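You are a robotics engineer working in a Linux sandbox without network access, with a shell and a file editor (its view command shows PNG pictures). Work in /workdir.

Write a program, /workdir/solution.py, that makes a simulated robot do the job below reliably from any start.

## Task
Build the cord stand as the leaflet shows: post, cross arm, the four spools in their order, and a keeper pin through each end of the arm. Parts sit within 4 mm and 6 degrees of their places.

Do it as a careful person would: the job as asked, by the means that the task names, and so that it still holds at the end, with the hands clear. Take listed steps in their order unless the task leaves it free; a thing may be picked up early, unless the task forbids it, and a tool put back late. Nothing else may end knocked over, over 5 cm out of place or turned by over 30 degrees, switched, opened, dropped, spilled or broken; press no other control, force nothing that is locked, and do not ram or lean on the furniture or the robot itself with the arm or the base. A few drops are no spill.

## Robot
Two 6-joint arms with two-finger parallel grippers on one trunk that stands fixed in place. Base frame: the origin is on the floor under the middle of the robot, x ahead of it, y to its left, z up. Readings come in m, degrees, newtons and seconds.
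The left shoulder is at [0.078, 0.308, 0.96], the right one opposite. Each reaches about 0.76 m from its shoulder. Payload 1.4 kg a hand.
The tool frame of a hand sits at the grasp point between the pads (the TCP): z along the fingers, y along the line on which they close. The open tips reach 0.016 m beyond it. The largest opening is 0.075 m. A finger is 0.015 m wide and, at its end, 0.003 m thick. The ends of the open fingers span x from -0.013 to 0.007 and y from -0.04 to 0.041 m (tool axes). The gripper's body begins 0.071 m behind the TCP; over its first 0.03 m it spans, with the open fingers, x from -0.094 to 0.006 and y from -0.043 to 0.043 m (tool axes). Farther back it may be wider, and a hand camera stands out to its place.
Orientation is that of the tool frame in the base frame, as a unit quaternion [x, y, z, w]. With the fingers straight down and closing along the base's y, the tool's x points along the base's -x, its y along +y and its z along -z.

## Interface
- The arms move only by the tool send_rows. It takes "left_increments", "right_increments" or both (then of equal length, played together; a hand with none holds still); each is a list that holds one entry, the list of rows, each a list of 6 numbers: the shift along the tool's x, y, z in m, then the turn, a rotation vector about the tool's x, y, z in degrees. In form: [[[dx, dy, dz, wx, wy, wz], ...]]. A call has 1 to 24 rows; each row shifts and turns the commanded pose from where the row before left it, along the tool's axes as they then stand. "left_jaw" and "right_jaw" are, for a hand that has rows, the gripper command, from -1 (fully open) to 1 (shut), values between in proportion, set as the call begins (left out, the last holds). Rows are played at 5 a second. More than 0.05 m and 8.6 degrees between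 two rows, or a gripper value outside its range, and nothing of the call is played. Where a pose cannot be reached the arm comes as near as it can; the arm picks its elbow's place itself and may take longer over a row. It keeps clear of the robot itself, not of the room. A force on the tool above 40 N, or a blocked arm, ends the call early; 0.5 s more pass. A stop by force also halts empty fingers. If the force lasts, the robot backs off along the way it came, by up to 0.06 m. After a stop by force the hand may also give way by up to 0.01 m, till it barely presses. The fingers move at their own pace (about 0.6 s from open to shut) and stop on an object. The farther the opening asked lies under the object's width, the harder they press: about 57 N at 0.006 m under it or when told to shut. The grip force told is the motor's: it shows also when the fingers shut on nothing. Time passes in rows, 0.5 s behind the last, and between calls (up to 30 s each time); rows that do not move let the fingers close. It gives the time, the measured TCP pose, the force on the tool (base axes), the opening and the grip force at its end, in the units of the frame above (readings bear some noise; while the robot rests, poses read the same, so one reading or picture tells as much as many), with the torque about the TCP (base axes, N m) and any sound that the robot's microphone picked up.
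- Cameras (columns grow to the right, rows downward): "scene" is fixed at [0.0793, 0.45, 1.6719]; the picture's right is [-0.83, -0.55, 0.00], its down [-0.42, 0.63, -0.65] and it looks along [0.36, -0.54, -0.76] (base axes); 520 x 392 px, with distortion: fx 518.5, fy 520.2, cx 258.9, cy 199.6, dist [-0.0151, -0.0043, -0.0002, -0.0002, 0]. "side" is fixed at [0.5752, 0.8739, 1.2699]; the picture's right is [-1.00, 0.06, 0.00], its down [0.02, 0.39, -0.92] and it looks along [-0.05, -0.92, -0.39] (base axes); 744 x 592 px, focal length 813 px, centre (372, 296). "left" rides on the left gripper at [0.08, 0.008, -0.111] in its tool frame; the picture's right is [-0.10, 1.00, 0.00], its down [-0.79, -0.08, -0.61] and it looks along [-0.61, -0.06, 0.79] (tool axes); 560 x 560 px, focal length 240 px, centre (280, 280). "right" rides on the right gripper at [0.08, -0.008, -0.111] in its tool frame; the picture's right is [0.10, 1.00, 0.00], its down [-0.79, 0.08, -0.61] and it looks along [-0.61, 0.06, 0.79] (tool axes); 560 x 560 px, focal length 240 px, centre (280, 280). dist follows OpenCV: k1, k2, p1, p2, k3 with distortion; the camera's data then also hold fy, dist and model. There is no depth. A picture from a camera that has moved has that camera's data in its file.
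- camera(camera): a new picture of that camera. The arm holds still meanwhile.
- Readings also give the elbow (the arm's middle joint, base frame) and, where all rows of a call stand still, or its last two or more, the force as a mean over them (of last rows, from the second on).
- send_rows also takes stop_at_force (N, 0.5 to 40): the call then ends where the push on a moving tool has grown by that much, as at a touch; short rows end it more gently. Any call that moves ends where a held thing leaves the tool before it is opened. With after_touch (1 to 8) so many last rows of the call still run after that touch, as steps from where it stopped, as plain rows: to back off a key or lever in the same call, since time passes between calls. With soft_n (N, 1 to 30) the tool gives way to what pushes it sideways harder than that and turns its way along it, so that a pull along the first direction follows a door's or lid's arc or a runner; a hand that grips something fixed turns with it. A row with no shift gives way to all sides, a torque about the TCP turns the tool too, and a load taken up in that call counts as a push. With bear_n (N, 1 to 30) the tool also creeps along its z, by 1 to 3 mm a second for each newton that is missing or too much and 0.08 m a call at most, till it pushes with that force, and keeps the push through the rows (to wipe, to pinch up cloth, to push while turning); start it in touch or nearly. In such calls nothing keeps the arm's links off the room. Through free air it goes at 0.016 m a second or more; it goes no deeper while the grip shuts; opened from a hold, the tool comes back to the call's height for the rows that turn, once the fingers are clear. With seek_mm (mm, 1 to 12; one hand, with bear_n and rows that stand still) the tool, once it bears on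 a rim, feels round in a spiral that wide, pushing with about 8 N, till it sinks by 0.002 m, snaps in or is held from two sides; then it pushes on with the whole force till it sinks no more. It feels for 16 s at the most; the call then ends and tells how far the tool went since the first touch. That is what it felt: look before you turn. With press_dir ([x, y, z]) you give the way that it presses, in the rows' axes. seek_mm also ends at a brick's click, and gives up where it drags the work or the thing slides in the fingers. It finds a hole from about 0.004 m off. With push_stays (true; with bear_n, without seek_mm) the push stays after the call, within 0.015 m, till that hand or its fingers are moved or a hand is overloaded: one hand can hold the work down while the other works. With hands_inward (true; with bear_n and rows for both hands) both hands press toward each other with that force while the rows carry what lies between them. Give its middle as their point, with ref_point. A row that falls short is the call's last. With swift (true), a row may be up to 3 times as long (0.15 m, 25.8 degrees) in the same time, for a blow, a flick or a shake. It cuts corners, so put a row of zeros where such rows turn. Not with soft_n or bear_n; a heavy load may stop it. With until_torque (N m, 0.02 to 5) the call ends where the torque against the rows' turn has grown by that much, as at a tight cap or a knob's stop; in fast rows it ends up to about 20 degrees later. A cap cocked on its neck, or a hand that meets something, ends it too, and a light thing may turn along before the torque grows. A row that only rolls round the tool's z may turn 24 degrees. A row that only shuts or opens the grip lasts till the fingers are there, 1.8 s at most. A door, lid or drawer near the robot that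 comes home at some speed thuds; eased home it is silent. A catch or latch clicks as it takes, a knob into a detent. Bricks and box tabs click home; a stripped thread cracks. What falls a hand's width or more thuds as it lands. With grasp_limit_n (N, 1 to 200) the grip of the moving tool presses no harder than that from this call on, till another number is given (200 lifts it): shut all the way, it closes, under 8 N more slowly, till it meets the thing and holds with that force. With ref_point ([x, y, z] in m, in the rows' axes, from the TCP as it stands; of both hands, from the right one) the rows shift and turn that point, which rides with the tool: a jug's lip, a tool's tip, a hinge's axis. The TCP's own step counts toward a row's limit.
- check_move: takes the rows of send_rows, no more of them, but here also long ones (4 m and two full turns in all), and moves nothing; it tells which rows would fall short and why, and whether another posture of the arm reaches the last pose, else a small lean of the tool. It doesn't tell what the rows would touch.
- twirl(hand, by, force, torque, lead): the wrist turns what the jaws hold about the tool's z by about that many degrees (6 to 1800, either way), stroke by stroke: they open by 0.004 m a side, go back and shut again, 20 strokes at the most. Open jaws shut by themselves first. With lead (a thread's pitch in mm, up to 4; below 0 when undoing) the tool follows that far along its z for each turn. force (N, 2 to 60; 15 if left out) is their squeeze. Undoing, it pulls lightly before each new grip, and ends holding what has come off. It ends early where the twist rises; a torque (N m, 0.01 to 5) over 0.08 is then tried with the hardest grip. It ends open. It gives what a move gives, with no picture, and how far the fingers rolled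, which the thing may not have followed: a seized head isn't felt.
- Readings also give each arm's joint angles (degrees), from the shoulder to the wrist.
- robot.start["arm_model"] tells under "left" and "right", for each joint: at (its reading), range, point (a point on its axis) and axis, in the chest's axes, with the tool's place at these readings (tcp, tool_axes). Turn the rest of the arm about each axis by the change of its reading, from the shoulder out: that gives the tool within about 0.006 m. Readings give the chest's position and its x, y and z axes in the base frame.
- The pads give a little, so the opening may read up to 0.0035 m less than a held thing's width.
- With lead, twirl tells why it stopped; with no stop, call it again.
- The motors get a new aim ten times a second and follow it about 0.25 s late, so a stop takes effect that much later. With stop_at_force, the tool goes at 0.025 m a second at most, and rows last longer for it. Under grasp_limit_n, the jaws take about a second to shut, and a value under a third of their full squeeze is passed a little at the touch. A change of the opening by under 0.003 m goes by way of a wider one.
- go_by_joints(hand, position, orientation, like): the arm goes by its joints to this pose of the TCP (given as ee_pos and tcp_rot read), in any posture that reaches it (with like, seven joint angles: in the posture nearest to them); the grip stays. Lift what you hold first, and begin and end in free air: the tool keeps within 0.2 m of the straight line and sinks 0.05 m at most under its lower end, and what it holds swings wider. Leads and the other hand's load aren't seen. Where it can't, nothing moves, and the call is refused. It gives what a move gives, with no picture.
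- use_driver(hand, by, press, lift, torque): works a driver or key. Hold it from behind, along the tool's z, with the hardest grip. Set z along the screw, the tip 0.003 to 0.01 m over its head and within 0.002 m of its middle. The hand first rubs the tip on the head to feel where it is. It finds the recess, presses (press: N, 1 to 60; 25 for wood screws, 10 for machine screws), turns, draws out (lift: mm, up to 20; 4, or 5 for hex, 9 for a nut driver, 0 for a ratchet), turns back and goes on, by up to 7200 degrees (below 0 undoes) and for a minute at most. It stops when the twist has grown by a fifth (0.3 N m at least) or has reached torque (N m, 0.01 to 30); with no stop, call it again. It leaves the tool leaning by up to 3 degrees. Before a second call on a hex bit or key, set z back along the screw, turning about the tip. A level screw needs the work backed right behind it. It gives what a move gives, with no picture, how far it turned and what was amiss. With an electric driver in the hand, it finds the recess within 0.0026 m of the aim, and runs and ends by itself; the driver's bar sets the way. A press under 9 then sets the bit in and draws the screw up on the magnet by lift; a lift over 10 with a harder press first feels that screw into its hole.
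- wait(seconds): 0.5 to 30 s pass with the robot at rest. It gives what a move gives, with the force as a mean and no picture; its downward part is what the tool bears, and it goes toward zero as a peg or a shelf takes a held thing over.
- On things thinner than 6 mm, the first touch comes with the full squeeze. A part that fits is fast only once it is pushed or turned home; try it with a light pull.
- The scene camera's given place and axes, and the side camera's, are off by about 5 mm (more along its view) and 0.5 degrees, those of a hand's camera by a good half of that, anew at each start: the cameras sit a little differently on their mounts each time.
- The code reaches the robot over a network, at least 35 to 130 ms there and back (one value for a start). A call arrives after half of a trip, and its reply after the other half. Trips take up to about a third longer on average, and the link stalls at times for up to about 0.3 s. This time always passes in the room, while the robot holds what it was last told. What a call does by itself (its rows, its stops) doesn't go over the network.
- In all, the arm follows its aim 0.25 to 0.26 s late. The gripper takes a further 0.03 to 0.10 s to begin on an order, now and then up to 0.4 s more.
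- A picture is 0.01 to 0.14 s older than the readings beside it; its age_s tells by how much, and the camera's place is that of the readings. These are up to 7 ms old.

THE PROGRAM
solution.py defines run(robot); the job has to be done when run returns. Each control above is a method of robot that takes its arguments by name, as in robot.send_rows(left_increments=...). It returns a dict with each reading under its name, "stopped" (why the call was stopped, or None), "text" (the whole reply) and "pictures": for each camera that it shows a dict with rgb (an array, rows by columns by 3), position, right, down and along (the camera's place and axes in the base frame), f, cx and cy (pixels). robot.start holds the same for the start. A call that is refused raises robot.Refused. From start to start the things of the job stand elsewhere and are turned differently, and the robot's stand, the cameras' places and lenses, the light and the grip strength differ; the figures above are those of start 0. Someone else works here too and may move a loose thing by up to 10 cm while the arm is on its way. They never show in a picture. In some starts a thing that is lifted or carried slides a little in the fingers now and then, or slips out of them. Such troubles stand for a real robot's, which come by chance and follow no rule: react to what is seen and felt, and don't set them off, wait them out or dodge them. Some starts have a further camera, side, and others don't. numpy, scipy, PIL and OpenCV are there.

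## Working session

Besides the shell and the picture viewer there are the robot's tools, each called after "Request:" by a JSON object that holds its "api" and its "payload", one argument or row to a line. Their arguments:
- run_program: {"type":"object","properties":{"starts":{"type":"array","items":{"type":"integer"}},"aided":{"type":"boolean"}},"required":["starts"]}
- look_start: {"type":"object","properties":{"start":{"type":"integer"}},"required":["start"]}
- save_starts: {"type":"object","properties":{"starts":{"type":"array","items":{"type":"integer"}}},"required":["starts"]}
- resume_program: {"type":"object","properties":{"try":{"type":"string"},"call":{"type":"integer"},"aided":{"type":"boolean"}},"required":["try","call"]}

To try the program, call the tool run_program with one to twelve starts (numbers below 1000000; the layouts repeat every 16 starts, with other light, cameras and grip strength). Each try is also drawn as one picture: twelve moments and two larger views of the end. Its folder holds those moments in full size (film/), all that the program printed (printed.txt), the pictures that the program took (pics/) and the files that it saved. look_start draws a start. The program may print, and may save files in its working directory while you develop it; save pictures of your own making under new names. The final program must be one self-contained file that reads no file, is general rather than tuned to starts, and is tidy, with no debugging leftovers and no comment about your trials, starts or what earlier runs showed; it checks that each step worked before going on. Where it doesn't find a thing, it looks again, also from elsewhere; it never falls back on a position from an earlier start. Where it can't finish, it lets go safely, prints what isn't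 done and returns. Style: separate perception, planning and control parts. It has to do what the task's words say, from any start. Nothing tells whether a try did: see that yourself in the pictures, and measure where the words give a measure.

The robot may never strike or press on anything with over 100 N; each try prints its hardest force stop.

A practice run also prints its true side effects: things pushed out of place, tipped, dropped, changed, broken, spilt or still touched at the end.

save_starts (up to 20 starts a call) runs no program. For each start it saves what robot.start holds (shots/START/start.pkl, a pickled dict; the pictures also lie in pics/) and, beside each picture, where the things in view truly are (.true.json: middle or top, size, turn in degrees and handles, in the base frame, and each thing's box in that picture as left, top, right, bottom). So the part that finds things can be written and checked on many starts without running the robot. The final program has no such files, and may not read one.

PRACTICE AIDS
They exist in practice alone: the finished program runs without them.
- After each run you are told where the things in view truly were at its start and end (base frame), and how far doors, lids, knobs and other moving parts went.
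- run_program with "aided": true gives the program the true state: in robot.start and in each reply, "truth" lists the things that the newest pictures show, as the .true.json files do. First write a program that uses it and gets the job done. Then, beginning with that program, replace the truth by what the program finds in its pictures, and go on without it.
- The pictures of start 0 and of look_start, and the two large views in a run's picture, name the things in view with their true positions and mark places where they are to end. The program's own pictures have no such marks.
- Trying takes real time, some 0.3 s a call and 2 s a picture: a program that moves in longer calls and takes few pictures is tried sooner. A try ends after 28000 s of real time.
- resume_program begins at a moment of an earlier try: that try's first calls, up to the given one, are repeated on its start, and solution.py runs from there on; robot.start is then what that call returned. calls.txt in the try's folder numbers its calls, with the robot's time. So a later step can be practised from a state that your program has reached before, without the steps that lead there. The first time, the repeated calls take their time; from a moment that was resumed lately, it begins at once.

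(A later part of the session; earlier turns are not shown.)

```bash
cd /workdir && cat src/i_job.py | sed -n 300,580p; cat src/h_arm.py
```

```text
        """The part may have slid in the fingers; the hand must still fit where it has to go."""
        change = gap(self.leg.give.tool, self.tool_at(self.seat.let_go))
        if norm(change[:3]) > 9 * MM or norm(change[3:]) > 10 * DEG:
            raise Changed(f"the {self.part.name} has slid in the fingers")

    def align(self):
        """Hold the leading point just before the mouth of the seat."""
        seat = self.seat
        for _ in range(3):
            self.check_room()
            self.arm.reach(self.tool_at(seat.depth + 3.5 * MM), seat.slack, self.tip(), self.axis, 6)
            seen = self.inspect()
            if seen and self.miss()[0] < 1.3 * seat.slack + 0.3 * MM:
                break
        if not seen:
            raise Trouble(f"the {self.part.name} or its seat doesn't show where it should")

    def enter(self):
        """Try to go in, and go on if the part has only begun to. True if the pictures show that it is in."""
        seat = self.seat
        self.part.seat = seat
        for stroke in (10 * MM, 14 * MM):
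            self.arm.straight(self.tool_at(max(seat.depth - stroke, seat.let_go)), 4 * MM, touching=True)
            self.crew.world.foot.cov += spread(0.3, 0.3, 0, 0, 0, 0.2)
            note("entered", np.array(self.miss()) / MM, self.body.force)
            seen = self.inspect()
            aside, out = self.miss()
            if not (seen and 3 * MM < seat.depth - out <= 6 * MM and aside < 3 * MM):
                break
        return seen and seat.depth - out > 6 * MM and aside < 5 * MM

    def draw_back(self, clear):
        """Move straight out of the seat until the leading point is so far clear of its mouth."""
        way = self.seat.depth + clear - self.miss()[1]
        if way > 1 * MM:
            self.arm.straight(moved(self.body.tool.T, self.axis * way), touching=True)

    def slide_home(self):
        """Go in by short moves, so that a jam builds up little force, and push the part home."""
        seat, arm, body = self.seat, self.arm, self.body
        for _ in range(9):
            stop = max(self.miss()[1] - 22 * MM, seat.let_go)
            arm.straight(self.tool_at(stop, square=True), 5 * MM, touching=True)
            note("slid", np.array(self.miss()) / MM, body.force)
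            if self.miss()[1] > stop + 6 * MM:
                self.inspect()
            elif stop == seat.let_go:
                break
        for share in (1, 1.5, 2) if seat.force else ():
            with contextlib.suppress(Blocked):
                arm.straight(moved(body.tool.T, -self.axis * np.clip(self.miss()[1] + 1 * MM, 1 * MM, 10 * MM)),
                             push=(-self.axis * share * seat.force, self.tip()))
            note("pushed", np.array(self.miss()) / MM, body.force)
            arm.straight(body.tool.T, touching=True)
            self.inspect()
            if self.miss()[1] < 1.2 * MM:
                break

    def finish(self):
        """The part is in its seat: bring it home, let go, and see where it is."""
        self.part.seat = self.seat
        with contextlib.suppress(Trouble):
            self.slide_home()
        self.crew.release(self.body, self.leg.give)
        self.part.state = "lost"
        views, _ = self.views()
        if views:
            self.crew.eyes.find_in_seat(views, self.part)

    def run(self):
        crew, body, seat = self.crew, self.body, self.seat
        crew.make_way(body)
        crew.go(body, body.model.ik(self.tool_at(seat.depth + HOVER + 0.01)))
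        self.post_watcher()
        self.inspect()
        try:
            for _ in range(6):
                self.align()
                if self.enter():
                    break
                self.draw_back(5 * MM)
                self.inspect()
            else:
                raise Trouble(f"the {self.part.name} did not enter")
        except Trouble:
            with contextlib.suppress(Trouble):
                self.draw_back(HOVER + 0.01)
            raise
        self.finish()
        with contextlib.suppress(Trouble):
            crew.make_way(body)


# ----------------------------------------------------------------------------
# The job
# ----------------------------------------------------------------------------

class Job:
    """Fills the seats in the leaflet's order."""

    def __init__(self, robot):
        self.crew = Crew(robot)
        self.world, self.planner = self.crew.world, self.crew.planner
        self.missing, self.weighed = set(), set()

    def find_lost_parts(self, seat):
        """Search for all lost parts; one that stays missing is searched for again when its turn comes."""
        for part in self.world.with_state("lost"):
            wanted = part in seat.parts or part in seat.base.chain()
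            if (wanted or part not in self.missing) and not self.crew.search(part):
                self.missing.add(part)

    def carry_aside(self, part, leg):
        self.crew.take(part, leg)
        with self.planner.trying(leg.body, leg.give):
            self.crew.put_down(part, leg)

    def forestall(self, seat):
        """Move a part early that the growing stand would shut in. True if there was one."""
        stand = inv(self.world.foot.world())
        for part in self.world.with_state("loose"):
            x, y, _ = apply(stand, part.centre())
            case = seat, part, round(x / 0.01), round(y / 0.01)
            if part.kind.round and part not in seat.parts and x > -0.1 and abs(y) < 0.2 and case not in self.weighed:
                leg = self.planner.way_aside(part) if self.planner.best_moved_before(part, seat) else None
                if leg is not None:
                    note("forestall", part.name, leg.body.side, leg.cost)
                    self.carry_aside(part, leg)
                    return True
                self.weighed.add(case)
        return False

    def make_room(self, parts):
        """Move a neighbour away from parts that can't be reached. True if there was one."""
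        for part, other in itertools.product(parts, self.world.with_state("loose")):
            near = other.shape.distance(apply(inv(other.T) @ part.T, part.shape.probes)).min() < 0.04
            leg = self.planner.way_aside(other) if near and other not in parts else None
            if leg is not None:
                self.carry_aside(other, leg)
                return True
        return False

    def fetch(self, seat):
        """Take the part that has the best way to a seat."""
        parts = [part for part in seat.parts if part.state == "loose"]
        if not parts:
            raise Trouble(f"the {seat.parts[0].name} was not found")
        options = [(part, leg) for part in parts if (leg := self.planner.way(part, seat)) is not None]
        part, leg = min(options, key=lambda option: option[1].cost, default=(parts[0], None))
        stroke = self.planner.stroke(part) if leg is None or leg.cost > 12 else None
        if stroke is not None:
            self.crew.roll_nearer(part, stroke)
        elif leg is not None:
            note("fetch", part.name, leg.body.side, leg.final, leg.cost, "width", leg.width / MM, leg.take.cost, leg.give.cost)
            self.crew.take(part, leg)
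        elif not self.make_room(parts):
            for part in parts:
                part.state, self.crew.last_view = "lost", None
            raise Trouble(f"the {seat.parts[0].name} can't be reached")

    def deliver(self, part, seat, regrip):
        """Bring the held part to its seat, or to where it can be taken anew."""
        if part in seat.parts:
            leg = self.planner.way(part, seat, (1, 2) if regrip else (0, 1, 2))
        else:
            leg = self.planner.way_aside(part)
        note("deliver", part.name, leg and (leg.body.side, leg.final, round(leg.cost, 1)))
        if leg is None:
            self.crew.abandon(next(body for body in self.crew.arms if body.held is part))
            return
        with self.planner.trying(leg.body, leg.give):
            if leg.final:
                Fitting(self.crew, part, leg, seat).run()
            else:
                self.crew.put_down(part, leg)

    def reseat(self, seat):
        """Grip a built-in part again and bring it home, and with it its base square to the foot."""
        part = seat.tenant()
        leg = part and self.planner.way_home(part, seat)
        if leg is None:
            raise Trouble(f"the {seat.name} can't be pushed home")
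        part.hang_on(None)
        part.state = "loose"
        try:
            self.crew.grip(part, leg)
        except Trouble:
            part.state = "lost"
            raise
        Fitting(self.crew, part, leg, seat).finish()

    def fill(self, seat):
        """Do one thing after another until a part sits in the seat."""
        troubles = with_this_grip = 0
        for _ in range(40):
            try:
                for part in self.world.with_state("held"):
                    self.deliver(part, seat, regrip=with_this_grip >= 2)
                    break
                else:
                    with_this_grip = 0
                    self.find_lost_parts(seat)
                    if seat.filled():
                        note("RESULT", seat.name, gap(seat.T, seat.tenant().T) / POSE_UNITS)
                        return
                    if seat.tenant() is not None:
                        self.reseat(seat)
                    elif not self.forestall(seat):
                        self.fetch(seat)
            except Trouble as trouble:
                note("TROUBLE", trouble)
                troubles, with_this_grip = troubles + 1, with_this_grip + 1
                if troubles > 12:
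                    raise
                print(f"Trying again ({seat.name}): {trouble}.")
                self.crew.notice_drops()
        raise Trouble(f"the {seat.name} could not be brought to its place")

    def audit(self):
        """Look at the finished stand from both sides; a part that doesn't show in its seat is lost."""
        crew, world = self.crew, self.world
        views = [crew.look_at(crew.bodies[side], world.arm.centre(), (0.8, -0.5 * sign, -0.8), 0.27)
                 for side, sign in SIDES.items()]
        views = [view for view in views if view is not None]
        for part in world.parts[1:] if views else ():
            share = crew.eyes.measure(views, part)
            note("audit", part.name, share, gap(part.seat.T, part.T) / POSE_UNITS)
            if share is not None and share < 0.35 and part.kind.round:
                part.state = "lost"

    def askew(self):
        """Whether the cross arm stands turned within its play by more than is good for the pins' places."""
        return abs(gap(self.world.arm.seat.goal(square=True), self.world.arm.world())[5]) > 1.4 * DEG

    def run(self):
        self.crew.survey()
        for _ in range(4):
            for seat in self.planner.seats:
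                self.fill(seat)
            self.audit()
            note("askew", gap(self.world.arm.seat.goal(square=True), self.world.arm.world()) / POSE_UNITS)
            if self.askew():
                with contextlib.suppress(Trouble):
                    self.reseat(self.world.spools[-1].seat)
            elif not self.undone():
                return

    def undone(self):
        return [seat.name for seat in self.planner.seats if not seat.filled()]

    def withdraw(self):
        """Set down whatever is still held, and take the hands away."""
        for body in sorted(self.crew.arms, key=lambda body: body.held is None):
            with contextlib.suppress(Trouble):
                if body.held is not None:
                    self.crew.abandon(body)
        for body in list(self.crew.arms) * 2:
            with contextlib.suppress(Trouble):
                self.crew.park(body)


def note(*words):
    pass


def run(robot):
    job = Job(robot)
    try:
        job.run()
    except (Trouble, ValueError) as trouble:
        print(f"Giving up: {trouble}.")
    job.withdraw()
    print("Not in place: " + ", ".join(job.undone()) + "." if job.undone() else "The cord stand is built.")


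# ============================================================================
# CONTROL
# ============================================================================

class Arm:
    """Drives one arm. Its joints are soft and stick, so the command leads them by their friction."""

    # Per joint: a constant, and a part that grows with the torque of the arm's weight.
    FRICTION = np.array([[0.44, 0.30, 0.57, 0.53, 0.65, 0.59], [0, 0.15, 0.08, 0.46, 0.25, 0]]) * DEG
    DROOP = np.array([[0, 0.04, -0.15, -0.07, 0.02, 0], [0, -0.05, 0, -0.26, -0.67, -0.45]]) * DEG
    STIFFNESS = np.array([80.0, 80, 80, 10, 10, 10])
    STILL = np.array([0.04, 0.04, 0.05, 0.09, 0.11, 0.2]) * DEG
    FAST, SLOW = 0.030, 0.008

    def __init__(self, robot, body, bodies):
        self.robot, self.body, self.bodies = robot, body, bodies
        self.learned, self.command = np.zeros((2, 6)), None

    def _lead(self, q):
        """How far the command has to lead each joint when that turns backward, and forward."""
        torque = self.body.chain.weight_torque(q)
        friction = self.FRICTION[0] + self.FRICTION[1] * np.abs(torque)
        return self.DROOP[0] + self.DROOP[1] * torque + np.outer([-1, 1], friction) + self.learned

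    def _read(self, reply):
        for body in self.bodies.values():
            body.read(reply)

    def _anchor(self):
        """Rows count from the commanded pose, so set that to a known one where the arm stands."""
        T = self.body.chain.fk(self.body.motors + self._lead(self.body.q).mean(0))
        try:
            self._read(self.robot.go_by_joints(hand=self.body.side, position=T[:3, 3].tolist(),
                                               orientation=Rotation.from_matrix(T[:3, :3]).as_quat().tolist()))
        except self.robot.Refused:
            pass
        self.command = T

    def _send(self, poses, **options):
        """Command these poses one after another; Trouble if the robot stops or falls short."""
        side, rows, last = self.body.side, [], self.command
        for T in poses:
            x = gap(last, T)
            count = int(max(norm(x[:3]) / 0.047, norm(x[3:]) / (8.2 * DEG))) + 1
            between = nudge(last, np.linspace(0, 1, count + 1)[:, None] * x)
            rows += (gap(between[:-1], between[1:]) / np.repeat([1, DEG], 3)).tolist()
            last = T
        for first in range(0, len(rows), 24):
            self.command = None
            try:
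                reply = self.robot.send_rows(**{side + "_increments": [rows[first:first + 24]]}, **options)
            except self.robot.Refused as refusal:
                raise Trouble(f"a move of the {side} arm was refused: {refusal}") from refusal
            self._read(reply)
            if "commanded pose is now the measured one" in f"{reply['stopped']} {reply['text']}":
                raise Blocked(reply["stopped"] or f"the {side} arm was blocked")
            if reply["stopped"] or "out of reach" in reply["text"]:
                raise Trouble(f"the {side} arm was stopped: {reply['stopped'] or 'out of reach'}")
        self.command = last

    def follow(self, path, pace=FAST, push=None, touching=False):
        """Go through true joint angles at a pace (m a row), slowly near both ends.

        push is a force and the point of the tool frame at which the hand is to exert it.
        """
        body = self.body
        if self.command is None:
            self._anchor()
        path = np.vstack([body.q, path])
        if np.isnan(path).any():
            raise Trouble("a pose is out of reach")
        steps = gap(body.chain.fk(path[:-1]), body.chain.fk(path[1:]))
        length = np.r_[0, np.cumsum(np.maximum(norm(steps[:, :3]), 0.28 * norm(steps[:, 3:])) + 1e-9)]
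        along = np.linspace(0, length[-1], 200)
        rows = np.cumsum(along[1] / np.minimum(pace, self.SLOW + 0.4 * np.minimum(along, along[::-1])))
        marks = np.interp(np.linspace(0, rows[-1], int(rows[-1]) + 2)[1:], rows, along)
        at, way, commands = body.q.copy(), np.zeros(6), []
        for q in np.stack([np.interp(marks, length, column) for column in path.T], 1):
            moves = np.abs(q - at) > self.STILL
            way[moves], at[moves] = np.sign(q - at)[moves], q[moves]
            aim = at - body.model.bend(body.torque(at), np.where(way == 0, body.slack, way))
            torque = -body.load_torque(at)
            if push is not None:
                torque += push[0] @ body.chain.jacobian(at, push[1])[:3]
            lead = self._lead(at)
            middle = aim + lead.mean(0) + torque / self.STIFFNESS
            commands.append(middle + way * (lead[1] - lead[0]) / 2)
        before = body.motors
        self._send(body.chain.fk(np.array(commands + commands[-1:] * 3 + [middle])))
        if not touching and push is None:
            self._learn(aim - body.motors, way, np.abs(body.motors - before) < self.STILL)

    def _learn(self, short, way, stuck):
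        """Adapt the lead to how far each joint fell short; more than friction explains calls for a new anchor."""
        if np.abs(short).max() > 1.6 * DEG:
            self.learned, self.command = np.zeros((2, 6)), None
            note("ANCHOR", short / DEG)
            return
        gain = np.where(stuck, 0.8, np.where(np.abs(short) > 0.4 * DEG, 0.5, 0.2))
        change = np.array([way < 0, way > 0]) * gain * np.clip(short, -0.7 * DEG, 0.7 * DEG)
        self.learned = np.clip(0.93 * self.learned + change, -0.9 * DEG, 0.9 * DEG)

    def straight(self, T, pace=SLOW, **options):
        self.follow(self.body.model.ik(line(self.body.tool.T, T)[1:]), pace, **options)

    def reach(self, T, within, point=ORIGIN, free=ORIGIN, tries=4):
        """Go straight to a pose and correct till a point of the tool is there. Along free, less care is taken."""
        for _ in range(tries):
            miss = apply(self.body.tool.T, point) - apply(T, point)
            miss -= 0.7 * free * (miss @ free)
            if norm(miss) < within and norm(gap(self.body.tool.T, T)[3:]) < 1.2 * DEG:
                return
            self.straight(T)

    def jaws(self, opening):
        """Open the fingers so far, or shut them for 0."""
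        if self.command is None:
            self._anchor()
        jaw = float(np.clip(1 - 2 * opening / WIDEST, -1, 1))
        self._send([self.command] * 4, **{self.body.side + "_jaw": jaw}, grasp_limit_n=200)
```

```bash
cd /workdir && ls runs/029_start183 runs/029_start183/film; grep -nE "TROUBLE|text|REFUSED|FOOT|ANCHOR|narrow|watcher False" runs/029_start183/notes.txt | head -20; cat runs/029_start183/calls.txt | head -80
```

```text
runs/029_start183:
calls.txt
film
film.png
job_68_t.pkl
job_72_t.pkl
log.pkl
notes.txt
pics
printed.txt
solution.py

runs/029_start183/film:
00_0s.png
01_15s.png
02_54s.png
03_72s.png
04_92s.png
05_115s.png
06_132s.png
07_143s.png
08_149s.png
09_155s.png
10_161s.png
11_172s.png
39:[ 68  138s p24] text stopped in row 8 (right hand): the held thing left the tool; the commanded pose is now the measured one 
40:[ 68  138s p24] TROUBLE stopped in row 8 (right hand): the held thing left the tool; the commanded pose is now the measured one
45:[ 72  140s p26] TROUBLE the cross arm can't be reached
49:[ 74  140s p28] TROUBLE the cross arm can't be reached
53:[ 76  140s p30] TROUBLE the cross arm can't be reached
57:[ 78  140s p32] TROUBLE the cross arm can't be reached
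61:[ 80  140s p34] TROUBLE the cross arm can't be reached
65:[ 82  140s p36] TROUBLE the cross arm can't be reached
69:[ 84  140s p38] TROUBLE the cross arm can't be reached
73:[ 86  140s p40] TROUBLE the cross arm can't be reached
77:[ 88  140s p42] TROUBLE the cross arm can't be reached
81:[ 90  140s p44] TROUBLE the cross arm can't be reached
85:[ 92  140s p46] TROUBLE the cross arm can't be reached
89:[ 94  140s p48] TROUBLE the cross arm can't be reached
1 0.7 s camera
2 0.8 s camera
3 3.8 s go_by_joints
4 8.4 s send_rows
5 8.5 s camera
6 12.3 s send_rows
7 12.4 s camera
8 15.4 s send_rows
9 15.4 s camera
10 19.6 s send_rows
11 20.6 s go_by_joints
12 25.4 s send_rows
13 25.5 s camera
14 29.0 s send_rows
15 29.0 s camera
16 32.8 s send_rows
17 32.9 s camera
18 53.7 s send_rows
19 57.8 s send_rows
20 57.9 s camera
21 60.5 s send_rows
22 62.1 s send_rows
23 62.2 s camera
24 64.3 s send_rows
25 65.9 s send_rows
26 68.5 s send_rows
27 71.9 s send_rows
28 79.4 s send_rows
29 81.4 s send_rows
30 81.4 s camera
31 81.7 s camera
32 83.8 s send_rows
33 85.4 s send_rows
34 87.0 s send_rows
35 88.6 s send_rows
36 90.2 s send_rows
37 91.8 s send_rows
38 91.9 s camera
39 92.1 s camera
40 93.8 s send_rows
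41 95.4 s send_rows
42 95.5 s camera
43 95.7 s camera
44 98.1 s send_rows
45 98.1 s camera
46 98.3 s camera
47 100.7 s send_rows
48 102.5 s send_rows
49 104.1 s send_rows
50 104.3 s camera
51 104.5 s camera
52 106.2 s send_rows
53 109.0 s send_rows
54 109.1 s camera
55 109.3 s camera
56 115.0 s send_rows
57 117.0 s send_rows
58 118.7 s send_rows
59 124.2 s send_rows
60 125.2 s send_rows
61 125.3 s camera
62 127.6 s send_rows
63 129.2 s send_rows
64 129.3 s camera
65 131.5 s send_rows
66 133.1 s send_rows
67 135.7 s send_rows
68 138.0 s send_rows
69 138.9 s go_by_joints
70 140.3 s send_rows
71 140.4 s camera
72 140.5 s camera
73 142.6 s camera
74 142.8 s camera
75 144.7 s camera
76 144.9 s camera
77 146.8 s camera
78 147.0 s camera
79 148.9 s camera
80 149.0 s camera
```

View /workdir/runs/029_start183/film.png

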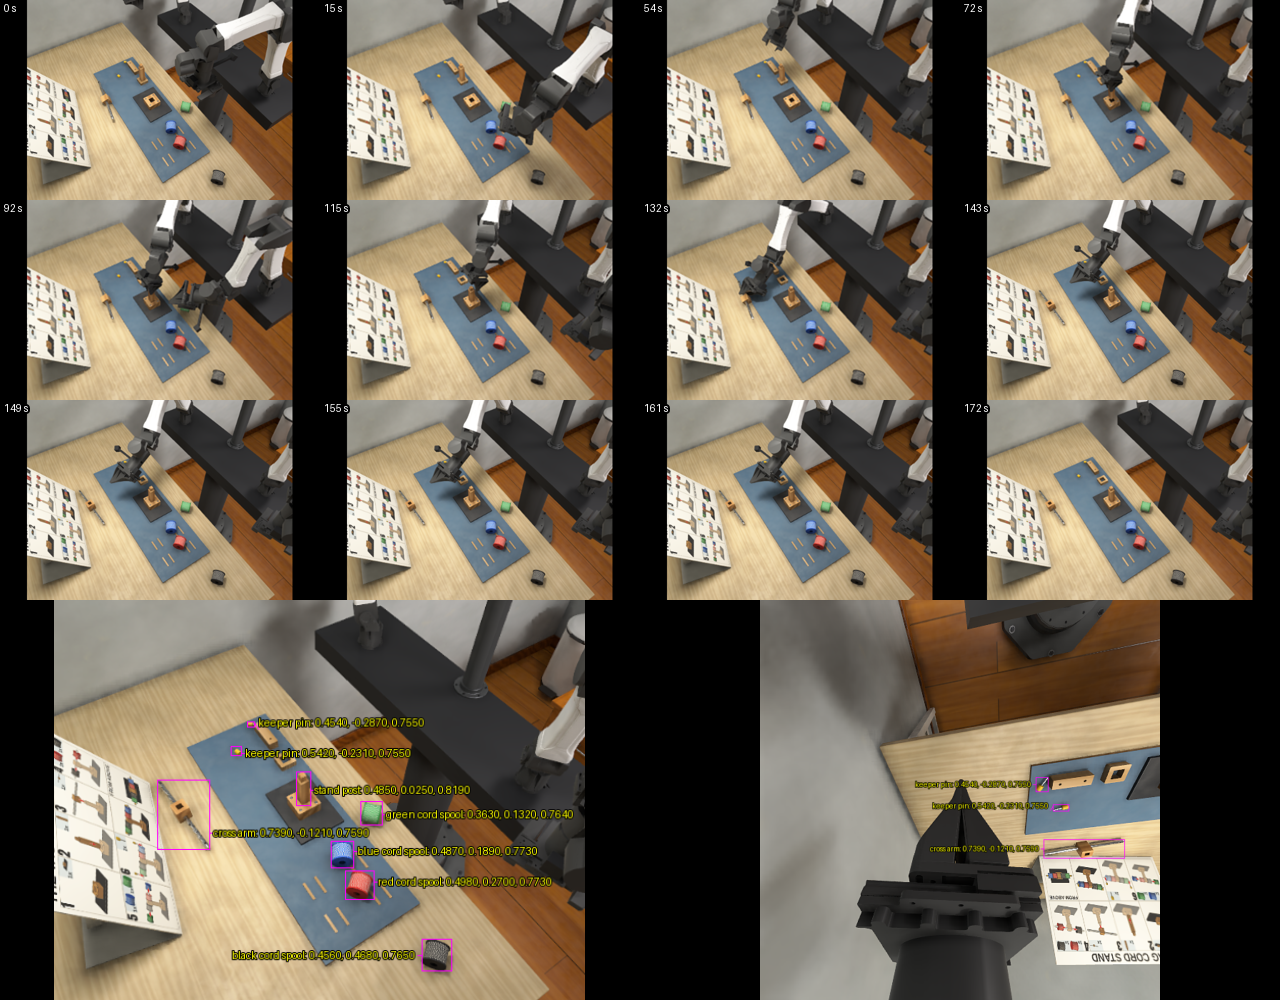

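```bash
cd /workdir && sed -n 25,50p runs/029_start183/notes.txt; cat /tmp/t5.py; cat /tmp/c.py; sed -n 1,140p src/b_shapes.py
```

```text
[ 43   95s p16]    miss [-0.4  0.1 30.9] [ 0.1 -0.   0. ] True 0.91 base 
[ 44   98s p16] entered [ 1.2 17.2] [ 0.3  2.  -0.4]
[ 46   98s p18]    miss [ 0.1  0.3 17. ] [ 0. -0.  0.] True 0.92 base 
[ 47  101s p18] slid [0.5 0.2] [-0.9 -1.  -0.6]
[ 48  102s p18] pushed [ 0.7 -1.3] [-1.5 -1.7  3.9]
[ 51  104s p20]    miss [0.4 0.3 0.5] [-0.2 -0.2 -0. ] True 0.85 base 
[ 55  109s p22]    in seat 0.95 1 [ 0.3  0.2 -0.2 -0.  -0.1  0.2]
[ 57  117s p22] RESULT post [ 0.3  0.2 -0.2 -0.  -0.1  0.2]
[ 57  117s p22] fetch cross arm right True 1.5 width 12.0 0.0 0.0
[ 61  125s p23] look right True 0.89 412 [-0.1 -1.9  1.4  0.4 -0.4 -0.1]
[ 61  125s p23]       measure cross arm loose 0.82 616 [ 1.6  0.5 -0.4  0.1  0.2 -0.3]
[ 64  129s p24] look right True 0.97 245 [ 1.  -0.6  0.1  0.2  0.1 -0. ]
[ 66  133s p24]    jaws right 11.2
[ 67  136s p24] deliver cross arm ('right', True, np.float64(0.1))
[ 68  138s p24] text stopped in row 8 (right hand): the held thing left the tool; the commanded pose is now the measured one 
[ 68  138s p24] TROUBLE stopped in row 8 (right hand): the held thing left the tool; the commanded pose is now the measured one
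[ 70  140s p24]    jaws right 0.0
[ 71  140s p25] look scene True 0.98 1274 [0. 0. 0. 0. 0. 0.]
[ 72  140s p26] look side True 0.96 1211 [0. 0. 0. 0. 0. 0.]
[ 72  140s p26] find cross arm  True [ 213.9 -146.6   10.7]
[ 72  140s p26] TROUBLE the cross arm can't be reached
[ 73  140s p27] look scene True 0.98 1273 [0. 0. 0. 0. 0. 0.]
[ 74  140s p28] look side True 0.95 1211 [0. 0. 0. 0. 0. 0.]
[ 74  140s p28] find cross arm  True [ 213.9 -146.6   10.7]
[ 74  140s p28] TROUBLE the cross arm can't be reached
[ 75  140s p29] look scene True 0.97 1273 [0. 0. 0. 0. 0. 0.]
import sys; sys.path.insert(0,'/workdir/dev')
import job, glob
g=job.load_solution(); globals().update({k:v for k,v in g.items() if k[0]!='_'})
g['_S']['out']=open('/dev/null','w')
J=job.renew(load_job('runs/025_start144/job_258_t.pkl')); W,P=J.world,J.planner
for b in P.bodies.values(): b.held=None
for s,p in zip(P.seats,W.parts):
    if p.state!='built': p.state,p.parent,p.T,p.seat='built',s.base,s.T,s
for s in P.seats:
    p=s.tenant(); leg=P.way_home(p,s)
    obs=P.obstacles(p); S=WaySearch(P,p,s,obs,obs)
    print(s.name,leg and (leg.body.side,round(leg.cost,1)),'guess',S.costs.min((1,2,3)),'take',S.cost_to_take())
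p=W.arm; G=P.grips['arm']
for T,w,f in zip(G.T,G.width,G.fits):
    if f and w>0.02:
        t=p.world()@T; print(np.round(t[:3,2],2),[round(clearance(apply(t,finger_probes(w+x*MM)),P.obstacles(p))/MM,1) for x in (0,5,13,20)])
import sys; sys.path.insert(0,'/workdir/dev')
import ov, numpy as np
np.set_printoptions(precision=1,suppress=True,linewidth=200)
run,side,a,b=sys.argv[1],sys.argv[2],int(sys.argv[3]),int(sys.argv[4]); n=0
for name,kw,r in ov.stream(run):
    if name in('start','overlay','snap','command'): continue
    n+=1
    if a<=n<=b and name!='camera':
        k=[k for k in kw if k.endswith('increments')]
        print(n,name[:4],k and (k[0][0],len(kw[k[0]][0])),kw.get(side+'_jaw',''),np.array(r[side+'_ee_pos'])*1000,np.array(r[side+'_joint angles'])[[0,1,3,4,5,6]],'F',np.array(r[side+'_wrist_force']),round(r[side+'_grip_width']*1000))


# ----------------------------------------------------------------------------
# Shapes: what things look like and what room they take
# ----------------------------------------------------------------------------

(ANY, TABLE, BOARD, WOOD, PLATE, STEEL, HOLE, YELLOW, HAND,
 RED, BLACK, BLUE, GREEN, RED_CORD, BLACK_CORD, BLUE_CORD, GREEN_CORD) = range(17)
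CORD = RED_CORD - RED


class Solid:
    """A convex solid, normals . x <= offsets, of one material."""

    def __init__(self, corners, stuff):
        self.hull = ConvexHull(corners)
        planes = np.unique(self.hull.equations.round(7), axis=0)
        self.normals, self.offsets = planes[:, :3], -planes[:, 3]
        self.low, self.high = corners.min(0), corners.max(0)
        self.centre = (self.low + self.high) / 2
        self.radius = norm(corners - self.centre).max()
        self.stuff = stuff

    def entry(self, origin, rays):
        """How far each unit ray from the origin runs before it enters; inf for a miss."""
        rate = rays @ self.normals.T
        rate[np.abs(rate) < 1e-9] = 1e-9
        t = (self.offsets - self.normals @ origin) / rate
        near = np.where(rate < 0, t, -np.inf).max(1)
        far = np.where(rate < 0, np.inf, t).min(1)
        return np.where((near < far) & (near > 0), near, np.inf)

    def distance(self, points):
        """A lower bound of the distance to each point, negative inside."""
        return (points @ self.normals.T - self.offsets).max(1)

    def scatter(self, area_each, random):
        """Points strewn evenly over the surface, and their normals."""
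        triangles = self.hull.points[self.hull.simplices]
        areas = np.cumsum(norm(np.cross(triangles[:, 1] - triangles[:, 0], triangles[:, 2] - triangles[:, 0]))) / 2
        face = np.searchsorted(areas, np.arange(area_each / 2, areas[-1], area_each))
        shares = random.dirichlet(np.ones(3), len(face))
        return np.einsum("ij,ijk->ik", shares, triangles[face]), self.hull.equations[face, :3]


def outline(hx, hy, r=0.0):
    """Corners of a rounded rectangle, counter-clockwise."""
    n = 12 if r >= min(hx, hy) - 1e-9 else (4 if r > 0 else 0)
    corners = np.array([(sx * (hx - r) + r * np.cos(a), sy * (hy - r) + r * np.sin(a))
                        for k, (sx, sy) in enumerate(((1, 1), (-1, 1), (-1, -1), (1, -1)))
                        for a in (k + np.linspace(0, 1, n + 1)) * np.pi / 2])
    return corners[norm(corners - np.roll(corners, 1, 0)) > 1e-9]


def at_height(ring, z):
    return np.c_[ring, np.full(len(ring), z)]


class Shape:
    """The solids of one rigid thing, with samples of its edges and its skin. Builders take mm."""

    def __init__(self, spacing):
        self.spacing = spacing
        self.solids = []
        self._edges = []

    def _edge(self, a, b, face1, face2, out, stuff, kind):
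        n = max(1, round(norm(b - a) / self.spacing))
        for t in (np.arange(n) + 0.5) / n:
            self._edges.append(np.r_[(a + t * (b - a)) * MM, unit(b - a), face1, face2, out,
                                     norm(b - a) / n * MM, stuff, kind])

    def loft(self, low, high, stuff, rims=(0, 1), sharp_top=False, dark_side=False, edges=True):
        """The solid between two rings. A sharp top rim shows even where both its faces do."""
        every = 3 if len(low) >= 48 else 1
        self.solids.append(Solid(np.vstack([low[::every], high[::every]]) * MM, stuff))
        if not edges:
            return
        up = unit(np.cross(low[1] - low[0], low[2] - low[1]))
        sides = unit(np.cross(np.roll(low, -1, 0) - low, high - low))
        for i, side in enumerate(sides):
            j = (i + 1) % len(low)
            if 0 in rims:
                self._edge(low[i], low[j], side, -up, side - up, HOLE if dark_side else stuff, 0)
            if 1 in rims:
                self._edge(high[i], high[j], side, up, side + up, stuff, sharp_top)
            if not sharp_top:
                self._edge(low[i], high[i], sides[i - 1], side, sides[i - 1] + side, stuff, 0)

    def prism(self, centre, hx, hy, z0, z1, stuff, r=0.0, taper=1.0, axes=np.eye(3), **more):
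        ring = outline(hx, hy, r)
        self.loft(at_height(ring, z0) @ axes.T + centre, at_height(ring * taper, z1) @ axes.T + centre,
                  stuff, **more)

    def cylinder(self, centre, radius, z0, z1, stuff, **more):
        self.prism(centre, radius, radius, z0, z1, stuff, r=radius, **more)

    def mark(self, points, normals, stuff):
        """A closed outline on a surface, such as the mouth of a hole."""
        normals = np.broadcast_to(normals, points.shape)
        for normal, a, b in zip(normals, points, np.roll(points, -1, 0)):
            self._edge(a, b, normal, normal, unit((a + b) / 2 - points.mean(0)), stuff, 2)

    def flat_mark(self, centre, half, r, normal, stuff):
        self.mark(at_height(outline(half, half, r)[::2 if r else 1], 0) + centre, normal, stuff)

    def done(self, grain=None):
        """Finish the shape; with a grain (mm), also sample its skin that finely."""
        s = np.array(self._edges).reshape(-1, 18)
        self.points, self.tangents, self.face1, self.face2, self.out = (s[:, i:i + 3] for i in range(0, 15, 3))
        self.lengths, self.stuff = s[:, 15], s[:, 16].astype(int)
        self.sharp, self.marked = s[:, 17] > 0, s[:, 17] > 1
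        self.corners = np.vstack([solid.hull.points for solid in self.solids])
        self.low, self.high = self.corners.min(0), self.corners.max(0)
        self.centre = (self.low + self.high) / 2
        self.radius = norm(self.corners - self.centre).max()
        if grain:
            self._sample_skin(grain * MM)
        return self

    def _sample_skin(self, grain):
        random, area_each, rows = np.random.default_rng(0), grain ** 2 / 16, []
        for solid in self.solids:
            points, normals = solid.scatter(area_each, random)
            bare = self.distance(points + 0.2 * MM * normals) > 0
            rows.append(np.c_[points, normals, np.full(len(points), solid.stuff)][bare])
        rows = np.vstack(rows)
        cells = np.c_[np.floor(rows[:, :3] / grain), np.round(rows[:, 3:])]
        _, first, cell, count = np.unique(cells, axis=0, return_index=True, return_inverse=True, return_counts=True)
        mean = np.stack([np.bincount(cell.ravel(), column) for column in rows.T], 1) / count[:, None]
        self.skin, self.skin_normals = mean[:, :3], unit(mean[:, 3:6])
        self.skin_stuff, self.skin_area = rows[first, 6].astype(int), count * area_each
        extra = np.vstack([self.points, self.skin])
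        thinned = np.unique(np.floor(extra / grain), axis=0, return_index=True)[1]
        self.probes = np.vstack([np.unique(self.corners.round(6), axis=0), extra[thinned]])

    def distance(self, points, limit=0.05, floor_ease=1.0):
        """A lower bound of each point's distance, up to a limit. Floors count so many times as far."""
        least = np.full(len(points), limit)
        near = np.flatnonzero(((points > self.low - limit) & (points < self.high + limit)).all(1))
```

```bash
cd /workdir && sed -n 140,290p src/b_shapes.py
```

```text
        near = np.flatnonzero(((points > self.low - limit) & (points < self.high + limit)).all(1))
        points = points[near]
        for solid in self.solids if len(near) else ():
            boxed = norm(np.maximum(np.maximum(solid.low - points, points - solid.high), 0))
            some = np.flatnonzero(boxed < least[near])
            if len(some):
                exact = solid.distance(points[some])
                exact = np.where(boxed[some] > 0, np.maximum(exact, boxed[some]), exact)
                exact *= floor_ease if solid.stuff in (TABLE, BOARD, PLATE) else 1
                least[near[some]] = np.minimum(least[near[some]], exact)
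        return least


ALONG_X = np.column_stack([EY, EZ, EX])
AGAINST_X = np.column_stack([EZ, EY, -EX])
AGAINST_Z = np.diag([1.0, -1.0, -1.0])

# Measures of the kit in mm. The board's frame lies on its top, the foot's under its plate.
BOARD_HALF, BOARD_THICK, BOARD_TO_WALL = (120, 340), 9, 660
FOOT_ON_BOARD, HOLDER_ON_BOARD = (-40, 0, 0), (-75, -150, 0)
PLATE_TOP, FOOT_TOP = 8, 36
POST_HALF, POST_SHOULDER, POST_TOP = 11, 104, 124
HUB_HALF, HUB_TOP, ROD_HEIGHT, ROD_RADIUS, ROD_END, PIN_HOLE = 17, 38, 27.5, 6, 124, 111
SPOOL_HALF, FLANGE_RADIUS, CORD_RADIUS = 20, 24, 22
HEAD_HALF, HEAD_RADIUS, SHAFT_RADIUS, PIN_TIP = 7.5, 6.4, 1.85, 30.5


def table_shape():
    shape = Shape(10)
    shape.prism(np.array([150, 0, 0]), 500, 900, -40, -BOARD_THICK, TABLE, edges=False)
    return shape.done()


def wall_shape():
    """The wall at the table's right end."""
    shape = Shape(10)
    shape.prism((-BOARD_TO_WALL - 200) * EY, 1000, 200, -700, 1000, ANY, edges=False)
    return shape.done()


def board_shape():
    """The work board with its cradle strips, its pin block and the post's holder."""
    shape = Shape(4)
    shape.prism(ORIGIN, *BOARD_HALF, -BOARD_THICK, 0, BOARD, rims=(1,), sharp_top=True)
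    for x, y, side in itertools.product((-60.1, 50.2), (190.3, 275.3), (-14.55, 14.55)):
        shape.prism(np.array([x + side, y, 0]), 2.85, 21.9, 0, 3, WOOD)
    shape.prism(np.array([-75.1, -252.7, 0]), 13, 44.5, 0, 24, WOOD)
    for y in (-225.2, -280.2):
        shape.flat_mark([-75.1, y, 24], 2.9, 2.9, EZ, HOLE)
    shape.prism(np.array(HOLDER_ON_BOARD), 22, 22, 0, 16, WOOD, r=3)
    return shape.done()


def foot_shape():
    shape = Shape(3)
    shape.prism(ORIGIN, 59.7, 84.6, 0, PLATE_TOP - 0.4, PLATE, dark_side=True)
    shape.prism(ORIGIN, 30, 30, PLATE_TOP - 0.4, FOOT_TOP + 0.3, WOOD, r=3.7)
    shape.flat_mark([0, 0, FOOT_TOP + 0.3], 11.15, 0, EZ, HOLE)
    for x, y in itertools.product((-21.05, 21.05), repeat=2):
        shape.flat_mark([x, y, FOOT_TOP], 3.9, 3.9, EZ, STEEL)
    return shape.done(10)


def post_shape():
    """The frame lies in the middle of the lower end."""
    shape = Shape(2)
    shape.prism(ORIGIN, POST_HALF, POST_HALF, 0, POST_SHOULDER + 0.3, WOOD, r=1.2)
    shape.prism(ORIGIN, 7, 7, POST_SHOULDER + 0.3, POST_TOP - 3, WOOD)
    shape.prism(ORIGIN, 7, 7, POST_TOP - 3, POST_TOP, WOOD, taper=0.76)
    return shape.done(7)


def arm_shape():
    """The frame lies in the mouth of the hub's socket, with x along the rod."""
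    shape = Shape(2)
    shape.prism(ORIGIN, HUB_HALF - 0.2, HUB_HALF - 0.3, 0, HUB_TOP + 0.5, WOOD)
    shape.flat_mark(ORIGIN, 7.3, 0, -EZ, HOLE)
    centre = ROD_HEIGHT * EZ
    around = np.arange(16) * np.pi / 8
    x, y = 2.25 * np.cos(around), 2.25 * np.sin(around)
    z = np.sqrt(ROD_RADIUS ** 2 - y * y)
    for end, axes in ((1, ALONG_X), (-1, AGAINST_X)):
        shape.cylinder(centre, ROD_RADIUS, 0, ROD_END - 4.8, STEEL, axes=axes)
        shape.cylinder(centre, ROD_RADIUS, ROD_END - 4.8, ROD_END, STEEL, axes=axes, taper=0.59)
        for up in (1, -1):
            shape.mark(np.c_[x + end * PIN_HOLE, y, up * z] + centre, unit(np.c_[0 * x, y, up * z]), HOLE)
    return shape.done(7)


def spool_shape(colour):
    """The frame lies in the middle, with z along the bore."""
    shape = Shape(2.5)
    shape.cylinder(ORIGIN, CORD_RADIUS, 3 - SPOOL_HALF, SPOOL_HALF - 3, colour + CORD)
    for end, axes in ((1, np.eye(3)), (-1, AGAINST_Z)):
        shape.cylinder(ORIGIN, FLANGE_RADIUS, SPOOL_HALF - 3, SPOOL_HALF, colour, axes=axes)
        shape.flat_mark([0, 0, end * SPOOL_HALF], 7.1, 7.1, end * EZ, HOLE)
    return shape.done(8)


def pin_shape():
    """The frame lies in the middle of the head, and the shaft runs along -z."""
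    shape = Shape(1.5)
    shape.cylinder(ORIGIN, HEAD_RADIUS, 1 - HEAD_HALF, HEAD_HALF - 1, YELLOW)
    for axes in (np.eye(3), AGAINST_Z):
        shape.cylinder(ORIGIN, HEAD_RADIUS, HEAD_HALF - 1, HEAD_HALF, YELLOW, axes=axes, taper=0.84)
    shape.cylinder(ORIGIN, SHAFT_RADIUS, HEAD_HALF, PIN_TIP - 3.8, STEEL, axes=AGAINST_Z)
    shape.cylinder(ORIGIN, SHAFT_RADIUS, PIN_TIP - 3.8, PIN_TIP, STEEL, axes=AGAINST_Z, taper=0.42)
    return shape.done(3.5)


# Cross-sections of a finger in the tool frame: z, back x, front x, thickness.
FINGER = ((-70, -62, 16.7, 15.7), (-53.5, -49.9, 9.5, 20.7), (-13.1, -26.3, 7.1, 6.7), (14.6, -6.3, 6.0, 2.6))


def finger_shape(side, sections=FINGER):
    """The frame is the tool's, shifted along y into the pad's face."""
    shape = Shape(2)
    rings = [np.array([(front, thick * (side > 0), z), (back, thick * (side > 0), z),
                       (back, -thick * (side < 0), z), (front, -thick * (side < 0), z)])
             for z, back, front, thick in sections]
    for k in range(len(rings) - 1):
        shape.loft(rings[k], rings[k + 1], HAND, rims=(1,) * (k == len(rings) - 2))
    return shape.done(7)


def block_shape(*boxes, berth=0, more=()):
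    """A piece of the robot: boxes (x from, to, half y, z from, to), grown by a berth, and more solids."""
    shape = Shape(10)
    shape.solids += more
    for x0, x1, hy, z0, z1 in boxes:
        shape.prism((x0 + x1) / 2 * EX, (x1 - x0) / 2 + berth, hy + berth, z0 - berth, z1 + berth, HAND, edges=False)
    return shape.done(None if berth else 22)


PALM_BOXES = ((-94, 16, 48, -101, -67), (-78, -10, 34, -200, -101))
MOUNTS = {"left": pose(rot(np.array([-28.42, -31.32, 91.75]) * DEG), (0.080, 0.008, -0.1117)),
          "right": pose(rot(np.array([-30.6, -27.7, 81.1]) * DEG), (0.080, -0.008, -0.1117))}
CAMERA_STALK = (-10, 76, 8, -135, -112)
CAMERA_CASE = np.array(list(itertools.product((-10, 10), (-10, 10), (-21, 0)))) * MM
LINK_BOXES = ([(-40, 40, 45, -40, 300)],
              [(-90, 38, 40, -35, 70), (-78, 14, 38, 70, 165), (-48, 32, 42, 165, 284)],
              [(-30, 33, 40, -30, 35), (-88, 33, 36, 35, 108)])
FINGER_SHAPES = {side: finger_shape(side) for side in (1, -1)}
PALM = block_shape(*PALM_BOXES)
CAMERA = block_shape(CAMERA_STALK, more=[Solid(np.vstack([apply(T, CAMERA_CASE) for T in MOUNTS.values()]), HAND)])
LINKS = [block_shape(*boxes) for boxes in LINK_BOXES]
# The room that one arm leaves around the links and the hand of the other.
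BERTHS = [block_shape(*boxes, berth=28) for boxes in LINK_BOXES]
BERTHS.append(block_shape(*PALM_BOXES, CAMERA_STALK, (66, 98, 20, -132, -100), (-35, 0, 30, -67, -5), berth=22))
```

```bash
cd /workdir && cat src/e_world.py; cat dev/job.py
```

```text
# ----------------------------------------------------------------------------
# What is known: the robot's own body, and the things on the table
# ----------------------------------------------------------------------------

class Calibration:
    """A Kalman filter for the difference between an arm's motors and its true joints and tool."""

    BASE, TIP, OFFSET, SAG, PLAY, LOCAL = (slice(k, k + 6) for k in range(0, 36, 6))
    LOCAL_SIGMA = np.array([0.06, 0.06, 0.08, 0.14, 0.12, 0.12]) * DEG

    def __init__(self, chain):
        self.chain = chain
        self.x = np.zeros(36)
        self.x[self.PLAY] = -0.12 * DEG
        self.P = block_diag(spread(12, 12, 12, 0.4, 0.5, 0.5), spread(0.7, 0.7, 0.7, 0.3, 0.3, 0.3),
                            np.diag((np.array([1.0, 1.0, 1.0, 3.0, 3.0, 2.5]) * DEG) ** 2),
                            np.diag((np.array([0.01, 0.1, 0.15, 0.7, 0.8, 0.5]) * DEG) ** 2),
                            np.eye(6) * (0.1 * DEG) ** 2, np.diag(self.LOCAL_SIGMA ** 2))

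    def bend(self, torque, slack):
        """True joint angles less motor angles."""
        x = self.x
        return x[self.OFFSET] + x[self.SAG] * torque + x[self.PLAY] * slack + x[self.LOCAL]

    def base(self):
        return nudge(pose(p=self.chain.base), self.x[self.BASE]) @ pose(p=-self.chain.base)

    def frames(self, q):
        """True poses of the links and the tool at true joint angles."""
        base = self.base()
        *links, tool = (base @ T for T in self.chain.frames(q))
        return [*links, nudge(tool, self.x[self.TIP])]

    def fk(self, q):
        return self.frames(q)[3]

    def ik(self, T):
        return self.chain.ik(inv(self.base()) @ T @ inv(nudge(np.eye(4), self.x[self.TIP])))

    def margin(self, q):
        return np.minimum(self.chain.margin(q), self.chain.margin(q - self.x[self.OFFSET]))

    def sensitivity(self, q, torque, slack):
        """The tool's motion, in its own axes, per unit of each unknown."""
        tool = self.chain.fk(q)
        joints = block_diag(tool[:3, :3].T, tool[:3, :3].T) @ self.chain.jacobian(q)
        return np.hstack([adjoint(inv(tool) @ pose(p=self.chain.base)), np.eye(6),
                          joints, joints * torque, joints * slack, joints])

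    def travel(self, angle):
        """What was learned only for the last posture fades as the joints move away from it."""
        keep = np.ones(36)
        keep[self.LOCAL] = np.exp(-angle / (25 * DEG))
        self.x *= keep
        self.P *= np.outer(keep, keep)
        self.P[self.LOCAL, self.LOCAL] += np.diag((1 - keep[self.LOCAL] ** 2) * self.LOCAL_SIGMA ** 2)

    def absorb(self, H, before, after, change):
        """Take in a fit that moved the tool by change and shrank its covariance from before to after."""
        gain = self.P @ H.T @ np.linalg.inv(before)
        self.x += gain @ change
        self.P -= gain @ (before - after) @ gain.T


class Body:
    """One arm as it truly stands: joints, tool, fingers, camera and what it holds."""

    READING_NOISE = spread(0.15, 0.15, 0.15, 0.04, 0.04, 0.04)
    GEAR_PLAY = 0.15 * DEG

    def __init__(self, start, side):
        self.side = side
        self.chain = Chain(start, side)
        self.model = Calibration(self.chain)
        self.mount, self.mount_cov = MOUNTS[side], spread(2, 2, 3.5, 0.25, 0.25, 0.25)
        self.mount_pictures, self.held = 0, None
        self.motors, self.slack = None, np.zeros(6)
        self.read(start)

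    def read(self, reply):
        """Take in a reading; the TCP's place refines the rounded joint angles."""
        motors = np.array(reply[self.side + "_joint angles"])[REAL_JOINTS] * DEG
        J = self.chain.jacobian(motors)[:3]
        miss = np.array(reply[self.side + "_ee_pos"]) - self.chain.fk(motors)[:3, 3]
        motors += J.T @ np.linalg.solve(J @ J.T + 0.12 ** 2 * np.eye(3), miss)
        if self.motors is not None:
            change = motors - self.motors
            self.slack = np.clip(self.slack + change * (np.abs(change) > 0.11 * DEG) / self.GEAR_PLAY, -1, 1)
            self.model.travel(np.maximum(np.abs(change) - 0.11 * DEG, 0).sum())
        self.motors, self.opening = motors, reply[self.side + "_grip_width"]
        self.squeeze = reply[self.side + "_grasp_force"]
        self.place()

    def load_torque(self, q):
        """Torque of the held part's weight about each joint."""
        if self.held is None:
            return np.zeros(6)
        return -9.81 * self.held.kind.mass * self.chain.jacobian(q, apply(self.held.T, self.held.shape.centre))[2]

    def torque(self, q):
        return self.chain.weight_torque(q) + self.load_torque(q)

    def place(self):
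        """Make new nodes for the present posture; earlier views keep the old ones."""
        torque = self.torque(self.motors)
        self.q = self.motors + self.model.bend(torque, self.slack)
        self.H = self.model.sensitivity(self.q, torque, self.slack)
        *links, tool = self.model.frames(self.q)
        self.tool = Node(tool, cov=self.H @ self.model.P @ self.H.T + self.READING_NOISE)
        self.eye = Node(self.mount, self.tool, cov=self.mount_cov)
        self.fingers = [Node(shift(y=k * self.opening / 2), self.tool, FINGER_SHAPES[k]) for k in (1, -1)]
        self.links = [Node(T, None, shape) for T, shape in zip(links, LINKS)]
        self.palm, self.camera = Node(np.eye(4), self.tool, PALM), Node(np.eye(4), self.tool, CAMERA)
        if self.held is not None:
            self.held.parent = self.tool

    def pieces(self):
        return self.fingers + self.links + [self.palm, self.camera]

    def berth(self, q):
        """The room that the other arm must leave to this one in a posture."""
        return [Node(T, None, shape) for T, shape in zip(self.model.frames(q), BERTHS)]


class Rest:
    """A way in which a part can lie, and the patch by which it then shows from above."""

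    def __init__(self, R, anchor, sway, height, length, width, stuffs):
        self.T = pose(R) @ pose(p=-np.array(anchor) * MM)
        self.sway = np.array(sway) * DEG
        self.height, self.length, self.width, self.stuffs = height * MM, length * MM, width * MM, stuffs


class Kind:
    """A sort of part: its shape, mass, the turns that leave it the same, and the ways it lies.

    The first few of these ways are steady enough to leave the part in on purpose.
    """

    def __init__(self, name, shape, mass, twins, rests, steady=2):
        self.name, self.shape, self.mass, self.twins = name, shape, mass, twins
        self.rests, self.steady = rests, steady
        self.round = len(twins) > 4


class Part(Node):
    """A part of the kit. It is lost (place unknown), loose, held or built into the seat it was brought to."""

    def __init__(self, name, kind):
        super().__init__(np.eye(4), None, kind.shape, None)
        self.name, self.kind, self.state = name, kind, "lost"
        self.seat = None

    def centre(self):
        return apply(self.world(), self.shape.centre)


ON_SIDE = spin(1, np.pi / 2)
AROUND = turn(2, np.arange(0, 360, 10))


def post_kind():
    return Kind("post", post_shape(), 0.04, turn(2, [0, 90, 180, 270]),
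                [Rest(ON_SIDE, (0, 0, 62), (4, 4), 14, 100, 16, [WOOD]),
                 Rest(np.eye(3), (0, 0, 62), (0.3, 0.3), 62, 16, 16, [WOOD])])


def arm_kind():
    rests = [Rest(spin(0, roll * DEG), (0, 0, ROD_HEIGHT), (4, 12), height, 236, 8, [STEEL, WOOD])
             for roll, height in ((0, 26), (90, 17), (180, 11))]
    return Kind("arm", arm_shape(), 0.12, turn(2, [0, 180]), rests)


def spool_kind(colour):
    stuffs = [colour, colour + CORD]
    return Kind("spool", spool_shape(colour), 0.04, np.vstack([AROUND, AROUND @ turn(0, 180)]),
                [Rest(ON_SIDE, ORIGIN, (9, 0.1), 24, 34, 34, stuffs),
                 Rest(np.eye(3), ORIGIN, (5, 5), 20, 34, 34, stuffs)])


def pin_kind():
    return Kind("pin", pin_shape(), 0.005, AROUND,
                [Rest(ON_SIDE, ORIGIN, (5, 0.1), 6.4, 9, 9, [YELLOW]),
                 Rest(np.eye(3), ORIGIN, (1, 1), PIN_TIP, 9, 9, [YELLOW]),
                 Rest(spin(0, np.pi), ORIGIN, (1, 1), HEAD_HALF, 9, 9, [YELLOW])], steady=1)


class World:
    """The things on the table. The board's pose, once found, anchors the world frame."""

    CELL = 2 * MM
    AREA = np.array([[-0.28, -0.64], [0.36, 0.64]])

    def __init__(self):
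        self.board = Node(np.eye(4), None, board_shape())
        self.table = Node(np.eye(4), self.board, table_shape())
        self.wall = Node(np.eye(4), self.board, wall_shape())
        self.foot = Node(pose(p=np.array(FOOT_ON_BOARD) * MM), self.board, foot_shape(),
                         spread(2, 2, 0.05, 0.02, 0.02, 1))
        self.post, self.arm = Part("post", post_kind()), Part("cross arm", arm_kind())
        self.spools = [Part(name + " spool", spool_kind(colour)) for name, colour
                       in (("red", RED), ("black", BLACK), ("blue", BLUE), ("green", GREEN))]
        pin = pin_kind()
        self.pins = [Part("keeper pin", pin), Part("keeper pin", pin)]
        self.parts = [self.post, self.arm, *self.spools, *self.pins]
        self.leaflet = None
        self.cells = np.dstack(np.meshgrid(*[np.arange(a, b, self.CELL) for a, b in self.AREA.T], indexing="ij"))
        self.chart()

    def chart(self):
        """Map the height and material of whatever a part can lie on, in the board's frame."""
        far, T = 50.0, self.board.world()
        rays = unit(at_height(self.cells.reshape(-1, 2), -far)) @ T[:3, :3].T
        depth, stuff, _ = cast(self.furniture(), apply(T, far * EZ), rays)
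        self.heights = (far + depth * (rays @ T[:3, 2])).reshape(self.cells.shape[:2])
        self.stuffs = stuff.reshape(self.cells.shape[:2])

    def ground(self, points):
        """Height of the surface under world points."""
        T = self.board.T
        index = np.round((((points - T[:3, 3]) @ T[:3, :2]) - self.AREA[0]) / self.CELL).astype(int)
        index = np.clip(index, 0, np.array(self.heights.shape) - 1)
        return T[2, 3] + self.heights[index[..., 0], index[..., 1]]

    def set_down(self, T, shape):
        """The poses T, raised or lowered until the shape just touches the surface."""
        points = apply(T, shape.probes)
        return moved(T, (self.ground(points) - points[..., 2]).max(-1)[..., None] * EZ)

    def furniture(self):
        return [self.table, self.board, self.foot]

    def with_state(self, *states):
        return [part for part in self.parts if part.state in states]

    def things(self, *but):
        """Everything whose place is known."""
        return [thing for thing in self.furniture() + self.with_state("loose", "held", "built") if thing not in but]

    def sockets(self, part):
        """Poses in which the board holds such a part upright."""
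        places = {"post": [HOLDER_ON_BOARD], "pin": [(-75.1, y, PIN_TIP + 1) for y in (-225.2, -280.2)]}
        return [self.board.T @ pose(p=np.array(p) * MM) for p in places.get(part.kind.name, ())]
import sys,time,numpy as np
g={'__name__':'solution'}
def load_solution(path='/workdir/solution.py'):
    exec(compile(open(path).read(),'solution.py','exec'),g); return g
def upgrade(J):
    """Bring an older dump up to the present code."""
    W,P=J.world,J.planner
    W.wall=g['Node'](np.eye(4),W.board,g['wall_shape']())
    P.grips={p.kind.name:g['Grips'](p.kind) for p in W.parts[:3]+W.pins[:1]}
    if not hasattr(P,'setbacks'): P.setbacks={b:[] for b in P.bodies.values()}
    return J
def renew(J):
    for b in J.planner.bodies.values(): b.place()
    J.planner.setbacks={b:[] for b in J.planner.setbacks}; return J
```

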